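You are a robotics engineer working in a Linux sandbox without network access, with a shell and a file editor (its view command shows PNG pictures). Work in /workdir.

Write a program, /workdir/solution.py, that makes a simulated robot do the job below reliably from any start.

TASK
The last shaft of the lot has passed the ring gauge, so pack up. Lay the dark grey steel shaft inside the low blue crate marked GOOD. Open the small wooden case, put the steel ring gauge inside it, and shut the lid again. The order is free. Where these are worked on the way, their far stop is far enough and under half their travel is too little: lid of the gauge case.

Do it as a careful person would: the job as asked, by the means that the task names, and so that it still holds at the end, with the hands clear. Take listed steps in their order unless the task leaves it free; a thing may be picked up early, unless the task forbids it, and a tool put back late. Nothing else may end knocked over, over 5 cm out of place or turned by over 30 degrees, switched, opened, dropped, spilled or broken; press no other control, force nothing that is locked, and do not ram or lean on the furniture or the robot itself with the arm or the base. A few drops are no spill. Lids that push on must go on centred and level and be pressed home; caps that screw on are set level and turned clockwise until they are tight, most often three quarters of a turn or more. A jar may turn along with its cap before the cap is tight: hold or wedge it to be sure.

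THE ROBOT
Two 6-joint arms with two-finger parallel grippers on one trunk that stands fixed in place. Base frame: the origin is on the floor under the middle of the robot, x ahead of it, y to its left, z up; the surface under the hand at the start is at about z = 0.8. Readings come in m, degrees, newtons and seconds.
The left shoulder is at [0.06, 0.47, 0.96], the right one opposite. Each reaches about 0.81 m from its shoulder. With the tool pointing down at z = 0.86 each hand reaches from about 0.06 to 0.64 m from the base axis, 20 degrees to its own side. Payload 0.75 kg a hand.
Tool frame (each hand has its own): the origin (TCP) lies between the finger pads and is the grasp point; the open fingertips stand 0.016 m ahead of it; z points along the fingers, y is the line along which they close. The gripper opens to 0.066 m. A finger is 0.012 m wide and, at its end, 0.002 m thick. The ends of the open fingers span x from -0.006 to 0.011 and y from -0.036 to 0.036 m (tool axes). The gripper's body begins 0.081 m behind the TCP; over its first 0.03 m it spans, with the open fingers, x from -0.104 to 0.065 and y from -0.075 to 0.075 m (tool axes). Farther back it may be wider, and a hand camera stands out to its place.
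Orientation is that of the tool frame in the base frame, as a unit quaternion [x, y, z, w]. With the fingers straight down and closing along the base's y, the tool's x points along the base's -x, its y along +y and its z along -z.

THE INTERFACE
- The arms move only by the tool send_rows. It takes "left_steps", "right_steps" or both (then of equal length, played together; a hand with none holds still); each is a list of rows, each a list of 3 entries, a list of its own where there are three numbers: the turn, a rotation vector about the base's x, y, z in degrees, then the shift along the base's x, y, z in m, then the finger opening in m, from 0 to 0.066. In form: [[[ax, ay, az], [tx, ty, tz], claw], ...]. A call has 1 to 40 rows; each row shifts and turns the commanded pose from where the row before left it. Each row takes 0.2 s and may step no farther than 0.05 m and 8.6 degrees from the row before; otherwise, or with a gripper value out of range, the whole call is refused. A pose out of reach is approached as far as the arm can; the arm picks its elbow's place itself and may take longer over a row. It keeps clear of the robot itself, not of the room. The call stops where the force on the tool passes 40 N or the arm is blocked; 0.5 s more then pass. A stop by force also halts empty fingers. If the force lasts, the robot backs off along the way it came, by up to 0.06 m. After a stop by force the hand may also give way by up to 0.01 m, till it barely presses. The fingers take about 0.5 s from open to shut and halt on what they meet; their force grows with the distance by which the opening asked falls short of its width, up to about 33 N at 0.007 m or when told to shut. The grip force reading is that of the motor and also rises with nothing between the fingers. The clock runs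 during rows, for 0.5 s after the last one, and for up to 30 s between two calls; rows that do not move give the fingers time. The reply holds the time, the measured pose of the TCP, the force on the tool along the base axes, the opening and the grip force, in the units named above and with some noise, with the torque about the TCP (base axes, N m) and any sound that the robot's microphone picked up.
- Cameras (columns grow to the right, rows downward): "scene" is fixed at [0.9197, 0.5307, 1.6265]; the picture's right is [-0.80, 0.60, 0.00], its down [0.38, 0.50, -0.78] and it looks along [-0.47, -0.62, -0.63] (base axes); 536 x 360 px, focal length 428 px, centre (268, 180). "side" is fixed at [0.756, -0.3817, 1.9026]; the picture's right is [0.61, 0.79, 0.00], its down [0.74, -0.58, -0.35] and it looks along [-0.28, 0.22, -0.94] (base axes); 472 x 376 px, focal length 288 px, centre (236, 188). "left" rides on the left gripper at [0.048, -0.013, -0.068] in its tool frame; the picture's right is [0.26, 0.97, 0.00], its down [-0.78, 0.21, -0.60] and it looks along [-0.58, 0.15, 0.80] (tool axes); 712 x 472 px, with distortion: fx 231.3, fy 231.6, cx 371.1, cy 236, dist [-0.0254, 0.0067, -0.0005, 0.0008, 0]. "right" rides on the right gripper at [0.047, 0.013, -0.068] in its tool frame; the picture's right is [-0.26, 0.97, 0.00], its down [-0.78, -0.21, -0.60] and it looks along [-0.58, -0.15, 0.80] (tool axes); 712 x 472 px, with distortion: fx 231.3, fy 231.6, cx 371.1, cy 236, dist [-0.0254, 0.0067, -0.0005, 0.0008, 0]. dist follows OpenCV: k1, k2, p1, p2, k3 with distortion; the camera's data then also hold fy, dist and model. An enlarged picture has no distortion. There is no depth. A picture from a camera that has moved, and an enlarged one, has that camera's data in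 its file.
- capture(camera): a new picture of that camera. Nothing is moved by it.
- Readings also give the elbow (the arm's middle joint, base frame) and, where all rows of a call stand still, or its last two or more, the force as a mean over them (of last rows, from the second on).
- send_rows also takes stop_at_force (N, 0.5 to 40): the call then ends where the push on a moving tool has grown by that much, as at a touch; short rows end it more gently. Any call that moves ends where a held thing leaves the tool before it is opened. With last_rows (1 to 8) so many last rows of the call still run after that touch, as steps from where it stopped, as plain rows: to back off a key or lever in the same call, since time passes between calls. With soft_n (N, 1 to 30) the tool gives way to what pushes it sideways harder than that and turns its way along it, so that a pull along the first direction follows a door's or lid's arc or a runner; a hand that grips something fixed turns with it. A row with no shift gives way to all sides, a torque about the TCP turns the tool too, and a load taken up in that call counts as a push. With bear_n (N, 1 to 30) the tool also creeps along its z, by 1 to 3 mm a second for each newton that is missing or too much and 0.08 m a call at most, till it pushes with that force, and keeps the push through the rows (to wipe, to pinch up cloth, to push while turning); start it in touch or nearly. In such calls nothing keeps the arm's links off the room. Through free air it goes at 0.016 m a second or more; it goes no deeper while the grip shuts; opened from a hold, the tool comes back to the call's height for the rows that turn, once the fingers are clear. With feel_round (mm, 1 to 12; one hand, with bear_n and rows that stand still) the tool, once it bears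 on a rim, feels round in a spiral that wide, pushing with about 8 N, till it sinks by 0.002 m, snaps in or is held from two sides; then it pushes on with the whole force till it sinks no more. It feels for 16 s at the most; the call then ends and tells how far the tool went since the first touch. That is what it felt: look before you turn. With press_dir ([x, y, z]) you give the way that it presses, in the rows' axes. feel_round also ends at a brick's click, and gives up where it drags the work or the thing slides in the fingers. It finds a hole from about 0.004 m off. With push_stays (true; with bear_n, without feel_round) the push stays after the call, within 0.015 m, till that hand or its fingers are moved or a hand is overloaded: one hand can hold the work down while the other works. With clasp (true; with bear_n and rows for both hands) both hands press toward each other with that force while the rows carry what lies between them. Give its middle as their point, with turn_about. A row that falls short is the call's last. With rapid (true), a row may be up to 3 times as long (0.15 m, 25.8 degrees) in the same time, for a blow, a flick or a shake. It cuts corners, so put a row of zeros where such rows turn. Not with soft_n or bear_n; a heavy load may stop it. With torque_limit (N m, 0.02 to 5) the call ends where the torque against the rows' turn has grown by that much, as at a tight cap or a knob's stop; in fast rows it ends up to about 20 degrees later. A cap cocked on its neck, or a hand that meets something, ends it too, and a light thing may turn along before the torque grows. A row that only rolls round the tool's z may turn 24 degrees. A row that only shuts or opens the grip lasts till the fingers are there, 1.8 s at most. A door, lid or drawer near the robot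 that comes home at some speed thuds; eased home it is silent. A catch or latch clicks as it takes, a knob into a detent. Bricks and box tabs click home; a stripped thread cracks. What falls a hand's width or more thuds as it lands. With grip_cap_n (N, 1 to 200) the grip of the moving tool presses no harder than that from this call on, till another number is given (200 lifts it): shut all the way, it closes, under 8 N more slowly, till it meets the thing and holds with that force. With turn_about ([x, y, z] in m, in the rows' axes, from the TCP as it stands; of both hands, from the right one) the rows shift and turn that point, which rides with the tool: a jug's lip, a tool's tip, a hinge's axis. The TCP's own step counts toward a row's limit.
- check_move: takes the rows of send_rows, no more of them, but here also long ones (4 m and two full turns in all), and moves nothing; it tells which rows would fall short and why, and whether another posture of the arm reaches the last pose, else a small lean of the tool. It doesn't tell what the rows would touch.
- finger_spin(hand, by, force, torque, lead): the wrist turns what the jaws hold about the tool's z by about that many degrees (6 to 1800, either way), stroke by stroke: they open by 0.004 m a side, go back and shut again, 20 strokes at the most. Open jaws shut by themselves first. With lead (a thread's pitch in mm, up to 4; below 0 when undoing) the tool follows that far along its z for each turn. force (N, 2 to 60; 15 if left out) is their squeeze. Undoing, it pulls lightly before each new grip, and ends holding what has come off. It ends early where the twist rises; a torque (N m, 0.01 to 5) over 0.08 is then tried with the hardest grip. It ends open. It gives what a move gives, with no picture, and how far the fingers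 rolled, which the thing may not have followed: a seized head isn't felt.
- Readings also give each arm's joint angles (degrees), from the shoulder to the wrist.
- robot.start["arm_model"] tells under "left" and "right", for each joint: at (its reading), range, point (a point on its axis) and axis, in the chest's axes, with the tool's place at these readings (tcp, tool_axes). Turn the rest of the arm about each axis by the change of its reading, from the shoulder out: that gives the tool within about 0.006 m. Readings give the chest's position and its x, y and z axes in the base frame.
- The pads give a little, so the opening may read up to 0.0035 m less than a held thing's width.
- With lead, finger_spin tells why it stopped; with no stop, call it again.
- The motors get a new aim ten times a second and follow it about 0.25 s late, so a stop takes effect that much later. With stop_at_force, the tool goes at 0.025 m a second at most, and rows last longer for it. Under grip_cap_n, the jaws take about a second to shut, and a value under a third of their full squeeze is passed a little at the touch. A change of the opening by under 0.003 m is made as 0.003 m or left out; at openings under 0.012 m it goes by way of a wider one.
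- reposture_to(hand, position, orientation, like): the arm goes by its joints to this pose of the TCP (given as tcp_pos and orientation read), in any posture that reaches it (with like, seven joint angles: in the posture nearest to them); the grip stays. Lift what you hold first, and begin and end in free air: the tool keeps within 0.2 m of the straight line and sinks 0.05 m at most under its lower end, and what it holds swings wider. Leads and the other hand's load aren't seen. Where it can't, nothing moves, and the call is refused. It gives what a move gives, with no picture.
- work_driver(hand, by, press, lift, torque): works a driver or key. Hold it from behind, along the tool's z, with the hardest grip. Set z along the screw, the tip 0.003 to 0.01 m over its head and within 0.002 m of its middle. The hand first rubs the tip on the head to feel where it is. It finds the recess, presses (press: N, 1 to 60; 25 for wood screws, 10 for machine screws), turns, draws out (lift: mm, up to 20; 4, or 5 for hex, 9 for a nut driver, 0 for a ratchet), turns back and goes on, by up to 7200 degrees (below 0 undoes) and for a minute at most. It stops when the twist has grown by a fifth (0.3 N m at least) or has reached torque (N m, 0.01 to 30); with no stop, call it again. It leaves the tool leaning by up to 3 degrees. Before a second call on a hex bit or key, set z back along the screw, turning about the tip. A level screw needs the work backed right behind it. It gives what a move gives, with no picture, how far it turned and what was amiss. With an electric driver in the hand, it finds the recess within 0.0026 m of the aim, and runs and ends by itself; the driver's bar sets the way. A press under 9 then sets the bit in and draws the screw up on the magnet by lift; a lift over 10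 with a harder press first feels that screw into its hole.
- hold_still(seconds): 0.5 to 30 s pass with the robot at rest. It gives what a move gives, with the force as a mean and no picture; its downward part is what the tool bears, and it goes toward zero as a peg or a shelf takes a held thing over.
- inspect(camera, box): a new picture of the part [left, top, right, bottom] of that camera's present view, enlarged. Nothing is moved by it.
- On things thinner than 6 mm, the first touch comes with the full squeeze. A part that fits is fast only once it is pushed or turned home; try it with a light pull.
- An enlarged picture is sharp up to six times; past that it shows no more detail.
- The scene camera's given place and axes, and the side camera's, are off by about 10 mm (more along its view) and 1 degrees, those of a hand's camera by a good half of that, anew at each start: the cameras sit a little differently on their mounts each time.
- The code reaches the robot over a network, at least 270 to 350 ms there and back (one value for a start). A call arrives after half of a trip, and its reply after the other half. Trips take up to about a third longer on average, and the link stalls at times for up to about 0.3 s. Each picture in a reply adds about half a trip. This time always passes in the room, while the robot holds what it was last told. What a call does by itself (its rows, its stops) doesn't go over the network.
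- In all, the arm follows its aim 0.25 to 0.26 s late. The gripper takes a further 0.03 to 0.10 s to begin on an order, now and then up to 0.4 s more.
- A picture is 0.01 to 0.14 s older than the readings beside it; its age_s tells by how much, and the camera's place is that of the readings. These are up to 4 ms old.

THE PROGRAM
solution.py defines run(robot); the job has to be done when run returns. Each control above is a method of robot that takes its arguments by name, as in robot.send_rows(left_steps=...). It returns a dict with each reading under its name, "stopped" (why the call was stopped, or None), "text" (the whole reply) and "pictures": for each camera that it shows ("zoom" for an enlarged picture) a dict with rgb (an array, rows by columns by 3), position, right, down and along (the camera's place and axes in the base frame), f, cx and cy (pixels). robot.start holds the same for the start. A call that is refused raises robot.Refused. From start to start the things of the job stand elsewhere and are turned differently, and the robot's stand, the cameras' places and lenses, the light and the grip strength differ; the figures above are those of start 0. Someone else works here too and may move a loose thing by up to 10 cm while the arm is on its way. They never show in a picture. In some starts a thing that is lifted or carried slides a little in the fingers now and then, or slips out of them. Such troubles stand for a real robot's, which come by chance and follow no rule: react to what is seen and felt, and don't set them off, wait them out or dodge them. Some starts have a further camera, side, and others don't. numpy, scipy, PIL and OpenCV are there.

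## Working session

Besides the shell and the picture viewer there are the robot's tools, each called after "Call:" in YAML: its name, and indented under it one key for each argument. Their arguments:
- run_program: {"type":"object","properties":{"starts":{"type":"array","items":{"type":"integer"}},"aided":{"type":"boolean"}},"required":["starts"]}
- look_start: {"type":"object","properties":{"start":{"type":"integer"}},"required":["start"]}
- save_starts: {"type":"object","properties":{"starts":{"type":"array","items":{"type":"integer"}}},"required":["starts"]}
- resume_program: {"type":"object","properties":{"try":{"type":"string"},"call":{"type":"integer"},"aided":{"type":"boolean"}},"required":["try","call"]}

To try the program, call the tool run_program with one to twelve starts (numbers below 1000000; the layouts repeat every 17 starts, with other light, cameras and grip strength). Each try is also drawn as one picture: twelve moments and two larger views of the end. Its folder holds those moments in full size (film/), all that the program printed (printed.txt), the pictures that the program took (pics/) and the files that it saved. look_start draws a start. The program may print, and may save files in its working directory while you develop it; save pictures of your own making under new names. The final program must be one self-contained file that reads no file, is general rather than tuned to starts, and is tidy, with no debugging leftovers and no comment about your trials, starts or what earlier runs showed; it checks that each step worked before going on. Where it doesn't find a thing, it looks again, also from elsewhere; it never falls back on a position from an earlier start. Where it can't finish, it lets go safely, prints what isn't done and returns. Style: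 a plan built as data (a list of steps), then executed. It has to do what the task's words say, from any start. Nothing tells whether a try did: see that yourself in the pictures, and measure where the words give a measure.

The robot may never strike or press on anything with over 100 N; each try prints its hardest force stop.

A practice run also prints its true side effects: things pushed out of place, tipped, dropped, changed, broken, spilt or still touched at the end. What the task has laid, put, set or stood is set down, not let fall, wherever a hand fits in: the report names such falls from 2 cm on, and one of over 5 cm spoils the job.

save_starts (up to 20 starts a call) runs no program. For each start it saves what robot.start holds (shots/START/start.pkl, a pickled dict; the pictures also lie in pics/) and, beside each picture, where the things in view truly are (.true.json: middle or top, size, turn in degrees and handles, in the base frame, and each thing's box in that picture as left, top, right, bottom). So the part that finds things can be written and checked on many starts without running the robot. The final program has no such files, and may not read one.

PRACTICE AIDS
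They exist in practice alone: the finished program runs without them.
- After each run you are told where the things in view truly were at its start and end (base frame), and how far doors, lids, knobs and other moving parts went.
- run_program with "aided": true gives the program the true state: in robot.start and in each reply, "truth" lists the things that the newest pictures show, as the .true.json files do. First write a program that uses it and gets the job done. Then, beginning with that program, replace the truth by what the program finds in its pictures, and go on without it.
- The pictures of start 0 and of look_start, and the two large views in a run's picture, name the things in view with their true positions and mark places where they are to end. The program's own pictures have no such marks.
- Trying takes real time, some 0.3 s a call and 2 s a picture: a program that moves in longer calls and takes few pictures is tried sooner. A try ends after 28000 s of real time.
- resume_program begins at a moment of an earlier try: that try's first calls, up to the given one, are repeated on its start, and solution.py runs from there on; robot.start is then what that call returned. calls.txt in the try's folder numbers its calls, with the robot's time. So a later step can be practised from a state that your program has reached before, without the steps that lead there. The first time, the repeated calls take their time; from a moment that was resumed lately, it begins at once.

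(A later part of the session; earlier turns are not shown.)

```bash
cd /workdir; ls; ls dev dev/p; wc -l dev/p/*; cat dev/p/1_geo.py dev/p/2_things.py
```

```text
dev
pics
runs
shots
solution.py
start0
dev:
a.png
armerr.pkl
armerr.py
b.png
exp_base.py
fing.py
gg.py
hyst.py
jm.py
m_scene0.png
m_scene1.png
m_side0.png
m_side1.png
mont.py
o1.py
o1.txt
o2.txt
p
summ.py
t_search.py
v0.py

dev/p:
1_geo.py
2_things.py
3_view.py
  100 dev/p/1_geo.py
  110 dev/p/2_things.py
  210 dev/p/3_view.py
  420 total
"""Pack up the inspection bench: the shaft into the GOOD crate, the ring gauge into its case.

Things are found by their colour and measured by fitting their outlines in the hand cameras'
pictures. Each fit also refines an estimate of how far the arm truly is from its readings.
Poses are 4 x 4 matrices in the base frame; lengths are in metres, angles in radians.
"""
import itertools
from dataclasses import dataclass
from typing import Callable

import cv2
import numpy as np
from scipy.ndimage import gaussian_filter1d, map_coordinates
from scipy.spatial.transform import Rotation

DEG = np.pi / 180
UP = np.array([0.0, 0.0, 1.0])
BENCH = 0.80                                # height of the bench
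WORK_AREA = ((0.12, -0.60), (0.68, 0.55))   # the part of the bench that the hands can reach


class Trouble(Exception):
    """A step did not go as planned."""


# ---------------------------------------------------------------- geometry

def frame(position=(0, 0, 0), turn=(0, 0, 0)):
    """A pose from a position and a rotation vector or matrix."""
    pose = np.eye(4)
    pose[:3, :3] = turn if np.ndim(turn) == 2 else cv2.Rodrigues(np.array(turn, float))[0]
    pose[:3, 3] = position
    return pose


def placed(pose, points):
    """Points given in a frame, in the frame's parent."""
    return np.asarray(points) @ pose[:3, :3].T + pose[:3, 3]


def local(pose, points):
    """Points given in a frame's parent, in the frame."""
    return (np.asarray(points) - pose[:3, 3]) @ pose[:3, :3]


def shifted(pose, change):
    """The pose shifted by change[:3] and turned about its own origin by change[3:]."""
    return frame(pose[:3, 3] + change[:3], frame(turn=change[3:])[:3, :3] @ pose[:3, :3])


def raised(pose, height):
    return frame(pose[:3, 3] + height * UP, pose[:3, :3])


def difference(goal, pose):
    """The change that takes pose to goal."""
    turn = Rotation.from_matrix(goal[:3, :3] @ pose[:3, :3].T).as_rotvec()
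    return np.r_[goal[:3, 3] - pose[:3, 3], turn]


def wrapped(angle, period=2 * np.pi):
    return (angle + period / 2) % period - period / 2


def grid(*axes):
    """All combinations of the given values, one to a row."""
    return np.stack(np.meshgrid(*axes, indexing="ij"), -1).reshape(-1, len(axes)).astype(float)


def box(low, high):
    return grid(*zip(low, high))


def circle(radius, count, height=0.0):
    angle = np.arange(count) * 2 * np.pi / count
    return np.c_[radius * np.cos(angle), radius * np.sin(angle), np.full(count, height)]


def box_edges(low, high, spacing=0.012):
    """Points along the twelve edges of a box."""
    points = []
    for axis in range(3):
        values = list(zip(low, high))
        count = int(np.ceil((high[axis] - low[axis]) / spacing)) + 1
        values[axis] = np.linspace(low[axis], high[axis], count)
        points.append(grid(*values))
    return np.unique(np.vstack(points), axis=0)


def clearance(points, obstacles):
    """Least distance of each set of points from some boxes (pose, low, high); < 0 inside one."""
    least = np.full(points.shape[:-2], 1.0)
    for pose, low, high in obstacles:
        inner = local(pose, points)
        out = np.maximum(np.array(low) - inner, inner - np.array(high))
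        distance = np.linalg.norm(np.maximum(out, 0), axis=-1) + np.minimum(out.max(-1), 0)
        least = np.minimum(least, distance.min(-1))
    return least


# ---------------------------------------------------------------- the things on the bench
# A thing's state is (x, y, yaw, lid angle); its frame stands on the bench under its middle.

SHAFT_LENGTH, SHAFT_RADIUS = 0.25, 0.005
RING_RADIUS, RING_HEIGHT = 0.016, 0.010
CRATE_OUTER, CRATE_INNER = (0.205, 0.150), (0.185, 0.130)   # half sizes
CRATE_FLOOR, CRATE_RIM = 0.014, 0.075
CASE_INNER, CASE_FLOOR = (0.037, 0.062), 0.006
CASE_BODY = ((-0.045, -0.07, 0.0), (0.045, 0.07, 0.02))     # x points from the hinge to the tab
CASE_LID = ((-0.045, -0.07, 0.02), (0.045, 0.07, 0.028))
CASE_TAB = ((0.045, -0.015, 0.0215), (0.063, 0.015, 0.0245))
HINGE = np.array([-0.045, 0.0, 0.02])
LID_STOP = 105 * DEG
STAND_PLATE = ((-0.08, -0.11, 0.0), (0.08, 0.11, 0.022))
STAND_BLOCKS = ((-0.06, -0.09, 0.0), (0.065, 0.09, 0.11))
STAND_DIAL = ((-0.05, -0.035, 0.0), (0.065, 0.035, 0.175))


@dataclass(frozen=True, eq=False)
class Thing:
    name: str
    colour: str         # the kind of colour that marks it
    yaws: np.ndarray    # the turns at which it is sought
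    cell: float         # the spacing at which it is sought
    inside: np.ndarray  # points that show its colour
    around: list        # groups of points next to it that do not
    parts: Callable     # lid angle -> the corners of its convex parts
    solids: Callable    # lid angle -> boxes (pose, low, high) to keep clear of
    slack: float        # how far its true outline may be from these parts
    period: float = np.pi


def stance(state, level=BENCH):
    return frame((state[0], state[1], level), (0, 0, state[2]))


def swing(angle):
    """How the lid's frame lies in the case's when it is open by this angle."""
    return frame(HINGE, (0, -angle, 0)) @ frame(-HINGE)


def sides(half_x, half_y, height):
    """Four rows of points along the sides of a rectangle."""
    xs, ys = np.linspace(-0.85, 0.85, 6) * half_x, np.linspace(-0.85, 0.85, 6) * half_y
    return ([grid([side * half_x], ys, [height]) for side in (-1, 1)]
            + [grid(xs, [side * half_y], [height]) for side in (-1, 1)])


def fixed_boxes(*boxes):
    return lambda _: [(np.eye(4), low, high) for low, high in boxes]


def shaft_parts(_):
    ends = [circle(0.0048, 12, side * SHAFT_LENGTH / 2) for side in (-1, 1)]
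    return [np.vstack(ends)[:, [2, 0, 1]] + SHAFT_RADIUS * UP]


def ring_parts(_):
    return [np.vstack([circle(RING_RADIUS, 32, height) for height in (0.0005, 0.0095)])]


def crate_parts(_, radius=0.018):
    (x, y), corner = np.array(CRATE_OUTER) - radius, circle(radius, 12)
    centres = grid((-x, x), (-y, y), (0.002, CRATE_RIM))
    return [(centres[:, None] + corner).reshape(-1, 3)]


def crate_solids(_):
    (x, y), (inner_x, inner_y) = CRATE_OUTER, CRATE_INNER
    return fixed_boxes(((-x, -y, 0), (-inner_x, y, CRATE_RIM)), ((inner_x, -y, 0), (x, y, CRATE_RIM)),
                       ((-x, -y, 0), (x, -inner_y, CRATE_RIM)), ((-x, inner_y, 0), (x, y, CRATE_RIM)))(0)


def case_parts(angle):
    return [box(*CASE_BODY), placed(swing(angle), box(*CASE_LID)), placed(swing(angle), box(*CASE_TAB))]


def case_solids(angle):
    return [(np.eye(4), *CASE_BODY), (swing(angle), *CASE_LID), (swing(angle), *CASE_TAB)]


ALONG_SHAFT = np.linspace(-0.12, 0.12, 17)
SHAFT = Thing(
    "shaft", "steel", np.arange(0, 180, 1.5) * DEG, 0.002,
    inside=grid(ALONG_SHAFT, [0], [0.005]),
    around=[grid(ALONG_SHAFT, [side * 0.014], [0.005]) for side in (-1, 1)],
    parts=shaft_parts, solids=fixed_boxes(((-0.125, -0.005, 0), (0.125, 0.005, 0.01))), slack=0.0008)
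RING = Thing(
    "ring gauge", "steel", np.zeros(1), 0.0015,
    inside=np.vstack([circle(0.009, 8, 0.01), circle(0.013, 12, 0.005)]),
    around=[np.roll(circle(0.025, 24, 0.005), 3 * k, 0)[:12] for k in range(8)],
    parts=ring_parts, solids=fixed_boxes(((-0.015, -0.015, 0), (0.015, 0.015, 0.01))), slack=0.0005)
CRATE = Thing(
    "crate", "blue", np.arange(-45, 46, 3) * DEG, 0.005,
    inside=np.vstack(sides(0.195, 0.14, CRATE_RIM) + sides(0.195, 0.14, 0.005)),
    around=sides(0.245, 0.19, 0.04),
    parts=crate_parts, solids=crate_solids, slack=0.002)
CASE = Thing(
    "case", "wood", np.arange(0, 180, 4) * DEG, 0.003,
    inside=np.vstack(sides(0.04, 0.065, 0.028) + sides(0.04, 0.065, 0.002)),
    around=sides(0.066, 0.088, 0.014),
    parts=case_parts, solids=case_solids, slack=0.0004, period=2 * np.pi)
STAND = Thing(
    "dial stand", "grey", np.arange(-10, 11, 5) * DEG, 0.004,
    inside=np.vstack(sides(0.072, 0.102, 0.02)),
    around=[np.vstack(sides(0.097, 0.127, 0.01))],
    parts=lambda _: [box(*STAND_PLATE)], solids=fixed_boxes(STAND_PLATE, STAND_BLOCKS, STAND_DIAL),
    slack=0.003)
```

```bash
cd /workdir; cat dev/p/3_view.py; cat dev/t_search.py; cat dev/exp_base.py
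```

```text
# ---------------------------------------------------------------- pictures
# A hand's frame is the tool frame moved to the middle of the fingertips.

TIPS = frame((0.003, 0.0, 0.016))


def finger_outline(opening, side, length=0.02):
    """The corners of a fingertip's outline as its hand's camera sees it, in the hand's frame."""
    half, end = opening / 2, -0.003
    corners = np.array([[0.005 + 0.198 * length, half + 0.002 + 0.436 * length, end - length],
                        [0.005, half + 0.002, end], [0.005, half, end], [-0.005, half, end],
                        [-0.005 - 0.358 * length, half + 0.098 * length, end - length]])
    return corners * (1, side, 1)


def sample(image, pixels, outside=0.0):
    return map_coordinates(image, [pixels[..., 1], pixels[..., 0]], order=1, cval=outside)


def ramp(value, zero, one):
    return np.clip((value - zero) / (one - zero), 0, 1)


def camera_pose(picture):
    axes = np.array([picture["right"], picture["down"], picture["along"]]).T
    return frame(picture["position"], Rotation.from_matrix(axes).as_matrix())


class View:
    """A picture and the pose of its camera."""

    def __init__(self, picture, camera):
        self.lens, self.camera = picture, camera
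        self.rgb = cv2.GaussianBlur(picture["rgb"].astype(np.float32), (0, 0), 0.6)
        self.clear = np.ones(self.rgb.shape[:2], np.float32)

    def pixels(self, points, camera=None):
        x, y, z = np.moveaxis(local(self.camera if camera is None else camera, points), -1, 0)
        x, y = (np.where(z > 1e-3, np.clip(v / np.maximum(z, 1e-3), -3, 3), 3) for v in (x, y))
        k1, k2, p1, p2, k3 = self.lens.get("dist", np.zeros(5))
        r = x * x + y * y
        scale = 1 + r * (k1 + r * (k2 + r * k3))
        u = x * scale + 2 * p1 * x * y + p2 * (r + 2 * x * x)
        v = y * scale + p1 * (r + 2 * y * y) + 2 * p2 * x * y
        return np.stack([u * self.lens["f"] + self.lens["cx"] - 0.5,
                         v * self.lens.get("fy", self.lens["f"]) + self.lens["cy"] - 0.5], -1)

    def hide_fingers(self, hand, opening):
        for side in (-1, 1):
            outline = self.pixels(placed(hand, finger_outline(opening, side)))
            outline[0] += 30 * (outline[0] - outline[1])
            outline[4] += 30 * (outline[4] - outline[3])
            cv2.fillPoly(self.clear, [outline.round().astype(np.int32)], 0)
        self.clear = cv2.erode(self.clear, np.ones((9, 9), np.uint8))

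    def evidence(self, colour):
        """For each pixel, from 0 to 1, how well it has this kind of colour."""
        red, green, blue = np.moveaxis(self.rgb, -1, 0)
        greenness = (green - red) / (np.maximum(green, red) + 10)
        on_bench = (greenness > 0.15) & (green > blue + 3)
        bench = np.median(greenness[on_bench]) if on_bench.mean() > 0.02 else 0.4
        is_blue = ramp((blue - np.maximum(green, 1.4 * red)) / (blue + 10), 0.02, 0.12)
        is_wood = (ramp(-greenness, 0.03, 0.12) * ramp((green - blue) / (green + 10), 0.02, 0.12)
                   * ramp(green / (red + 1), 0.3, 0.42))
        pale = ramp(greenness / bench, 0.8, 0.45) * ramp(greenness, -0.25, -0.12) * (1 - is_wood)
        return {"blue": is_blue, "wood": is_wood, "steel": pale, "grey": pale * (1 - is_blue)}[colour]

    def contrast(self, colour):
        """A picture that is darker on a thing of this colour than around it."""
        red, green, blue = np.moveaxis(self.rgb, -1, 0)
        return green - blue if colour == "blue" else green - red

    def from_above(self, image, xs, ys, height, unknown):
        """The image as it falls on a grid of places at one height."""
        pixels = self.pixels(grid(xs, ys, [height]))
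        seen = sample(self.clear, pixels)
        values = seen * sample(image, pixels) + (1 - seen) * unknown
        return values.reshape(len(xs), len(ys)).astype(np.float32)


def search(view, thing, area, level=BENCH):
    """The state in which the thing best matches the picture within an area, and how well."""
    cell, evidence = thing.cell, view.evidence(thing.colour)
    pad = int(np.linalg.norm(np.vstack([thing.inside, *thing.around])[:, :2], axis=1).max() / cell) + 2
    counts = [int((high - low) / cell) + 1 for low, high in zip(*area)]
    xs, ys = (low + cell * np.arange(-pad, count + pad) for low, count in zip(area[0], counts))
    layers = {}

    def mean_at(points, yaw):
        total = np.zeros(counts, np.float32)
        for x, y, height in placed(frame(turn=(0, 0, yaw)), points):
            height = round(height, 3)
            if height not in layers:
                layers[height] = view.from_above(evidence, xs, ys, level + height, 0.35)
            i, j = pad + round(x / cell), pad + round(y / cell)
            total += layers[height][i:i + counts[0], j:j + counts[1]]
        return total / len(points)

    best = (-1.0, None)
    for yaw in thing.yaws:
        around = [mean_at(group, yaw) for group in thing.around]
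        scores = mean_at(thing.inside, yaw) - (np.max(around, 0) + np.mean(around, 0)) / 2
        scores = cv2.GaussianBlur(scores, (0, 0), 0.6)
        i, j = np.unravel_index(np.argmax(scores), counts)
        if scores[i, j] > best[0]:
            best = (float(scores[i, j]), np.array([xs[pad + i], ys[pad + j], yaw, 0.0]))
    return best


def silhouette(parts, eye):
    """Points on the outline of convex parts seen from above: for each point, a point a little
    farther along and one inside its part, all as weights of the parts' corners."""
    flat = [((part - eye)[:, :2] / np.maximum(eye[2] - part[:, 2:], 1e-3)).astype(np.float32) for part in parts]
    hulls = [cv2.convexHull(part, returnPoints=False)[:, 0] for part in flat]
    firsts = np.cumsum([0] + [len(part) for part in parts])
    corner = np.eye(firsts[-1])
    rows = []
    for k, (hull, first) in enumerate(zip(hulls, firsts)):
        others = [flat[other][hulls[other]] for other in range(len(parts)) if other != k]
        middle = corner[first:firsts[k + 1]].mean(0)
        for a, b in zip(hull, np.roll(hull, 1)):
            count = int(np.linalg.norm(flat[k][a] - flat[k][b]) / 0.02) + 1
            for share in (np.arange(min(count, 60)) + 0.5) / min(count, 60):
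                spot = tuple(map(float, flat[k][a] + share * (flat[k][b] - flat[k][a])))
                if all(cv2.pointPolygonTest(other, spot, True) < -0.004 for other in others):
                    along = corner[first + b] - corner[first + a]
                    point = corner[first + a] + share * along
                    rows.append((point, point + 0.02 * along, point + 0.02 * (middle - point)))
    return np.swapaxes(rows, 0, 1)


def find_edges(view, contrast, pixels, width):
    """The strongest rise of contrast across an outline, near each of its points.

    Returns the edges' places, the outward normals, which points are in view and which of
    those have an edge."""
    spots, ahead, inner = pixels
    normals = (ahead - spots)[:, ::-1] * (1, -1)
    normals *= (np.sign(((spots - inner) * normals).sum(1)) / (np.linalg.norm(normals, axis=1) + 1e-9))[:, None]
    steps = np.arange(-width - 2, width + 2.1, 0.5)
    line = spots[:, None] + steps[:, None] * normals[:, None]
    clear = sample(view.clear, line) > 0.99
    rise = 2 * gaussian_filter1d(sample(contrast, line), 2.0, axis=1, order=1, mode="nearest")
    rise *= cv2.erode(clear.astype(np.uint8), np.ones((1, 7), np.uint8))
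    peak = 4 + np.argmax((rise * np.exp(-0.5 * (steps / width) ** 2))[:, 4:-4], axis=1)
    before, top, after = (rise[np.arange(len(peak)), peak + k] for k in (-1, 0, 1))
    offset = steps[peak] + np.clip(0.25 * (before - after) / np.minimum(before - 2 * top + after, -1e-6), -0.5, 0.5)
    in_view = clear[:, np.abs(steps) <= 2].all(1)
    return spots + offset[:, None] * normals, normals, in_view, in_view & (top > 2.5)


def robust_fit(misses, start, prior, sigma):
    """Least squares with a Gaussian prior (mean, covariance), discounting large misses.

    Returns the values, their covariance and the remaining cost."""
    values, (mean, firmness) = start, (prior[0], np.linalg.inv(prior[1]))
    for _ in range(4):
        miss = misses(values)
        slopes = np.column_stack([(misses(values + 1e-5 * unit) - miss) / 1e-5 for unit in np.eye(len(values))])
        share = min(1.0, 25 / len(miss))    # neighbouring edge points err alike
        weights = share / sigma ** 2 / (1 + (miss / (2 * sigma)) ** 2) ** 2
        curvature = slopes.T @ (weights[:, None] * slopes) + firmness
        values = values - np.linalg.solve(curvature, slopes.T @ (weights * miss) + firmness @ (values - mean))
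    squares = (misses(values) / sigma) ** 2
    cost = share * (squares / (1 + squares / 4)).sum() + (values - mean) @ firmness @ (values - mean)
    return values, np.linalg.inv(curvature), cost


def fit_outline(view, contrast, outline, project, prior, sigma, widths):
    """Pull a modelled outline onto the picture's edges, searching less widely each round.

    outline(values) gives weights as silhouette does, project(values, weights) their pixels;
    the last value is how much wider than modelled the thing appears. Returns the values, the
    misses as a function of them, and the share of the visible outline that lies on edges."""
    values = prior[0]
    for width in widths:
        weights = outline(values)
        edges, normals, in_view, found = find_edges(view, contrast, project(values, weights), width)
        if found.sum() < 12:
            return values, None, 0.0

        def misses(trial, points=weights[0][found], edges=edges[found], normals=normals[found]):
            return ((project(trial, points) - edges) * normals).sum(1) + trial[-1]

        values = robust_fit(misses, values, prior, max(sigma, width / 4))[0]
    return values, misses, (np.abs(misses(values)) < 1 + sigma).sum() / in_view.sum()


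def fit_mount(view, nominal, opening):
    """Where a hand's camera truly sits in the hand's frame, from the fingertips that it shows."""
    rows = []
    for side in (-1, 1):
        corners = finger_outline(opening, side)
        for a, b, count in ((0, 1, 14), (2, 3, 8), (3, 4, 14)):
            along = corners[b] - corners[a]
            for point in corners[a] + np.linspace(0.1, 0.9, count)[:, None] * along:
                rows.append((point, point + 0.02 * along, point + 0.02 * (corners.mean(0) - point)))
    points, brightness = np.swapaxes(rows, 0, 1), view.rgb.max(2)
    normals = find_edges(view, brightness, view.pixels(points, nominal), 2)[1]
    shifts = grid(*[np.arange(-0.016, 0.0161, 0.001)] * 2, np.arange(-0.016, 0.0161, 0.002))
    spots = view.pixels(points[0] - shifts[:, None], nominal)
    rises = sample(brightness, spots + 3 * normals) - sample(brightness, spots - 3 * normals)
    shift = shifts[np.argmax(np.clip(rises, -40, 40).sum(1))]
    prior = (np.r_[shift, np.zeros(4)], np.diag(np.square([0.005] * 3 + [0.4 * DEG] * 3 + [0.2])))
    values, _, share = fit_outline(
        view, brightness, lambda _: points,
        lambda trial, spots: view.pixels(spots, shifted(nominal, trial[:6])), prior, 0.3, (5, 3, 2, 2))
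    return shifted(nominal, values[:6]), share


import sys,pickle,json,glob,time
exec(''.join(open(f).read() for f in sorted(glob.glob('/workdir/dev/p/[123]_*.py'))))
np.set_printoptions(precision=1,suppress=True,linewidth=200)
def truth(s):
    T={}
    for f in glob.glob(f'/workdir/shots/{s}/pics/*.true.json'):
        for t in json.load(open(f))['things']: T.setdefault(t['name'],{}).update(t)
    da=T['dial arm']['centre']
    return {SHAFT:T['dark steel shaft']['centre'][:2],RING:T['10 mm GO ring gauge']['centre'][:2],CASE:T['wooden gauge case']['centre'][:2],CRATE:T['crate for good shafts']['top'][:2],STAND:[da[0]+.022,da[1]+.004]}
AREA={CRATE:((0.5,-0.7),(1.0,0.3)),STAND:((0.5,-0.3),(0.8,0.4))}
if __name__=='__main__':
  for s in range(int(sys.argv[1]),int(sys.argv[2])):
    d=pickle.load(open(f'/workdir/shots/{s}/start.pkl','rb'));T=truth(s);o=f'{s:2d}'
    for cam in('scene','side'):
        v=View(d['pictures'][cam],camera_pose(d['pictures'][cam]));o+=' |'
        for th in(SHAFT,RING,CASE,CRATE,STAND):
            sc,st=search(v,th,AREA.get(th,WORK_AREA));e=np.linalg.norm(st[:2]-T[th])*1000
            o+=f' {th.name[:2]} {sc:.2f} {e:3.0f}'+('*' if e>55 else ' ')
    for h in('left','right'):
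        p=d['pictures'][h];hand=frame(d[h+'_tcp_pos'],Rotation.from_quat(d[h+'_orientation']).as_matrix())@TIPS
        nom=np.linalg.inv(hand)@camera_pose(p);m,sh=fit_mount(View(p,camera_pose(p)),nom,d[h+'_opening']);o+=f' {(m-nom)[:3,3]*1000}{sh:.2f}'
    print(o.replace('  ',' '))
import numpy as np, pickle, os, time
from scipy.spatial.transform import Rotation as Ro
SH={'left':np.array([0.06,0.47,0.96]),'right':np.array([0.06,-0.47,0.96])}
def ori(yaw,tilt=(0,0)):
    return Ro.from_rotvec([tilt[0],tilt[1],0],degrees=True)*Ro.from_euler('z',yaw,degrees=True)*Ro.from_quat([0,1,0,0])
def az(h,p): return np.degrees(np.arctan2(p[1]-SH[h][1],p[0]-SH[h][0]))
def wrap(a): return (a+180)%360-180
def split(R,h,p):
    z=R.apply([0,0,1]); ax=np.cross([0,0,-1],z); s=np.linalg.norm(ax); t=ax/max(s,1e-9)*np.degrees(np.arctan2(s,-z[2]))
    x=Ro.from_rotvec(-t,degrees=True).apply(R.apply([-1,0,0])); y=np.degrees(np.arctan2(x[1],x[0]))
    return az(h,p)+wrap(y-az(h,p)),t[:2]
class X:
    def __init__(s,robot):
        s.r=robot; s.last=robot.start; s.log=[]; s.g={'left':0.066,'right':0.066}
        s.T={t['name']:t for t in robot.start['truth']}
    def pose(s,h): return np.array(s.last[h+'_tcp_pos']),Ro.from_quat(s.last[h+'_orientation'])
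    def send(s,h,rows,**kw):
        for i in range(0,len(rows),40):
            s.last=s.r.send_rows(**{h+'_steps':rows[i:i+40]},**kw)
            for t in s.last.get('truth',[]): s.T.setdefault(t['name'],{}).update(t)
        for l in s.last['text'].split('\n'):
            if 'short' in l or 'sound' in l or 'stop' in l: print('   !',l)
        return s.last
    def go(s,h,p,yaw,tilt=(0,0),g=None,step=0.03,fix=0,**kw):
        p=np.array(p,float)
        if g is not None: s.g[h]=g
        for k in range(1+fix):
            p0,R0=s.pose(h); y0,t0=split(R0,h,p0); y1=az(h,p)+wrap(yaw-az(h,p)); t1=np.array(tilt,float)
            n=int(max(1,np.ceil(np.linalg.norm(p-p0)/step),np.ceil((abs(y1-y0)+np.linalg.norm(t1-t0))/8)))
            rows=[];Rp=R0
            for i in range(1,n+1):
                R=ori(y0+(y1-y0)*i/n,t0+(t1-t0)*i/n); rows.append([list((R*Rp.inv()).as_rotvec(degrees=True)),list((p-p0)/n),s.g[h]]); Rp=R
            r=s.send(h,rows+[[[0,0,0],[0,0,0],s.g[h]]],**kw)
            p1,R1=s.pose(h)
            print(h,'to',np.round(p,3),round(yaw),'err',np.round((p1-p)*1000,1),np.round((R1*Rp.inv()).as_rotvec(degrees=True),1),'F',r[h+'_contact_force'],r[h+'_opening'],r['stopped'])
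        return r
    def rel(s,h,d,rv=(0,0,0),n=1,still=1,**kw):
        p0,_=s.pose(h)
        r=s.send(h,[[list(np.array(rv)/n),list(np.array(d)/n),s.g[h]]]*n+[[[0,0,0],[0,0,0],s.g[h]]]*still,**kw)
        p1,_=s.pose(h); print(h,'rel',np.round(np.array(d)*1000,1),'moved',np.round((p1-p0)*1000,1),'at',p1,'F',r[h+'_contact_force'],r[h+'_opening'],r[h+'_grasp_force'],r['stopped']); return r
    def grip(s,h,g,n=4,**kw):
        s.g[h]=g; return s.rel(h,[0,0,0],still=n-1,**kw)
    def pic(s,cam,tag='',box=None):
        r=s.r.capture(camera=cam) if box is None else s.r.inspect(camera=cam,box=box)
        for t in r.get('truth',[]): s.T.setdefault(t['name'],{}).update(t)
        s.log.append(dict(tag=tag,cam=cam,box=box,pic=list(r['pictures'].values())[0],read={k:v for k,v in s.last.items() if k not in('pictures','text','truth','arm_model')},truth={k:dict(v) for k,v in s.T.items()}))
        return s.log[-1]
    def save(s): pickle.dump(s.log,open('log.pkl','wb'))
```

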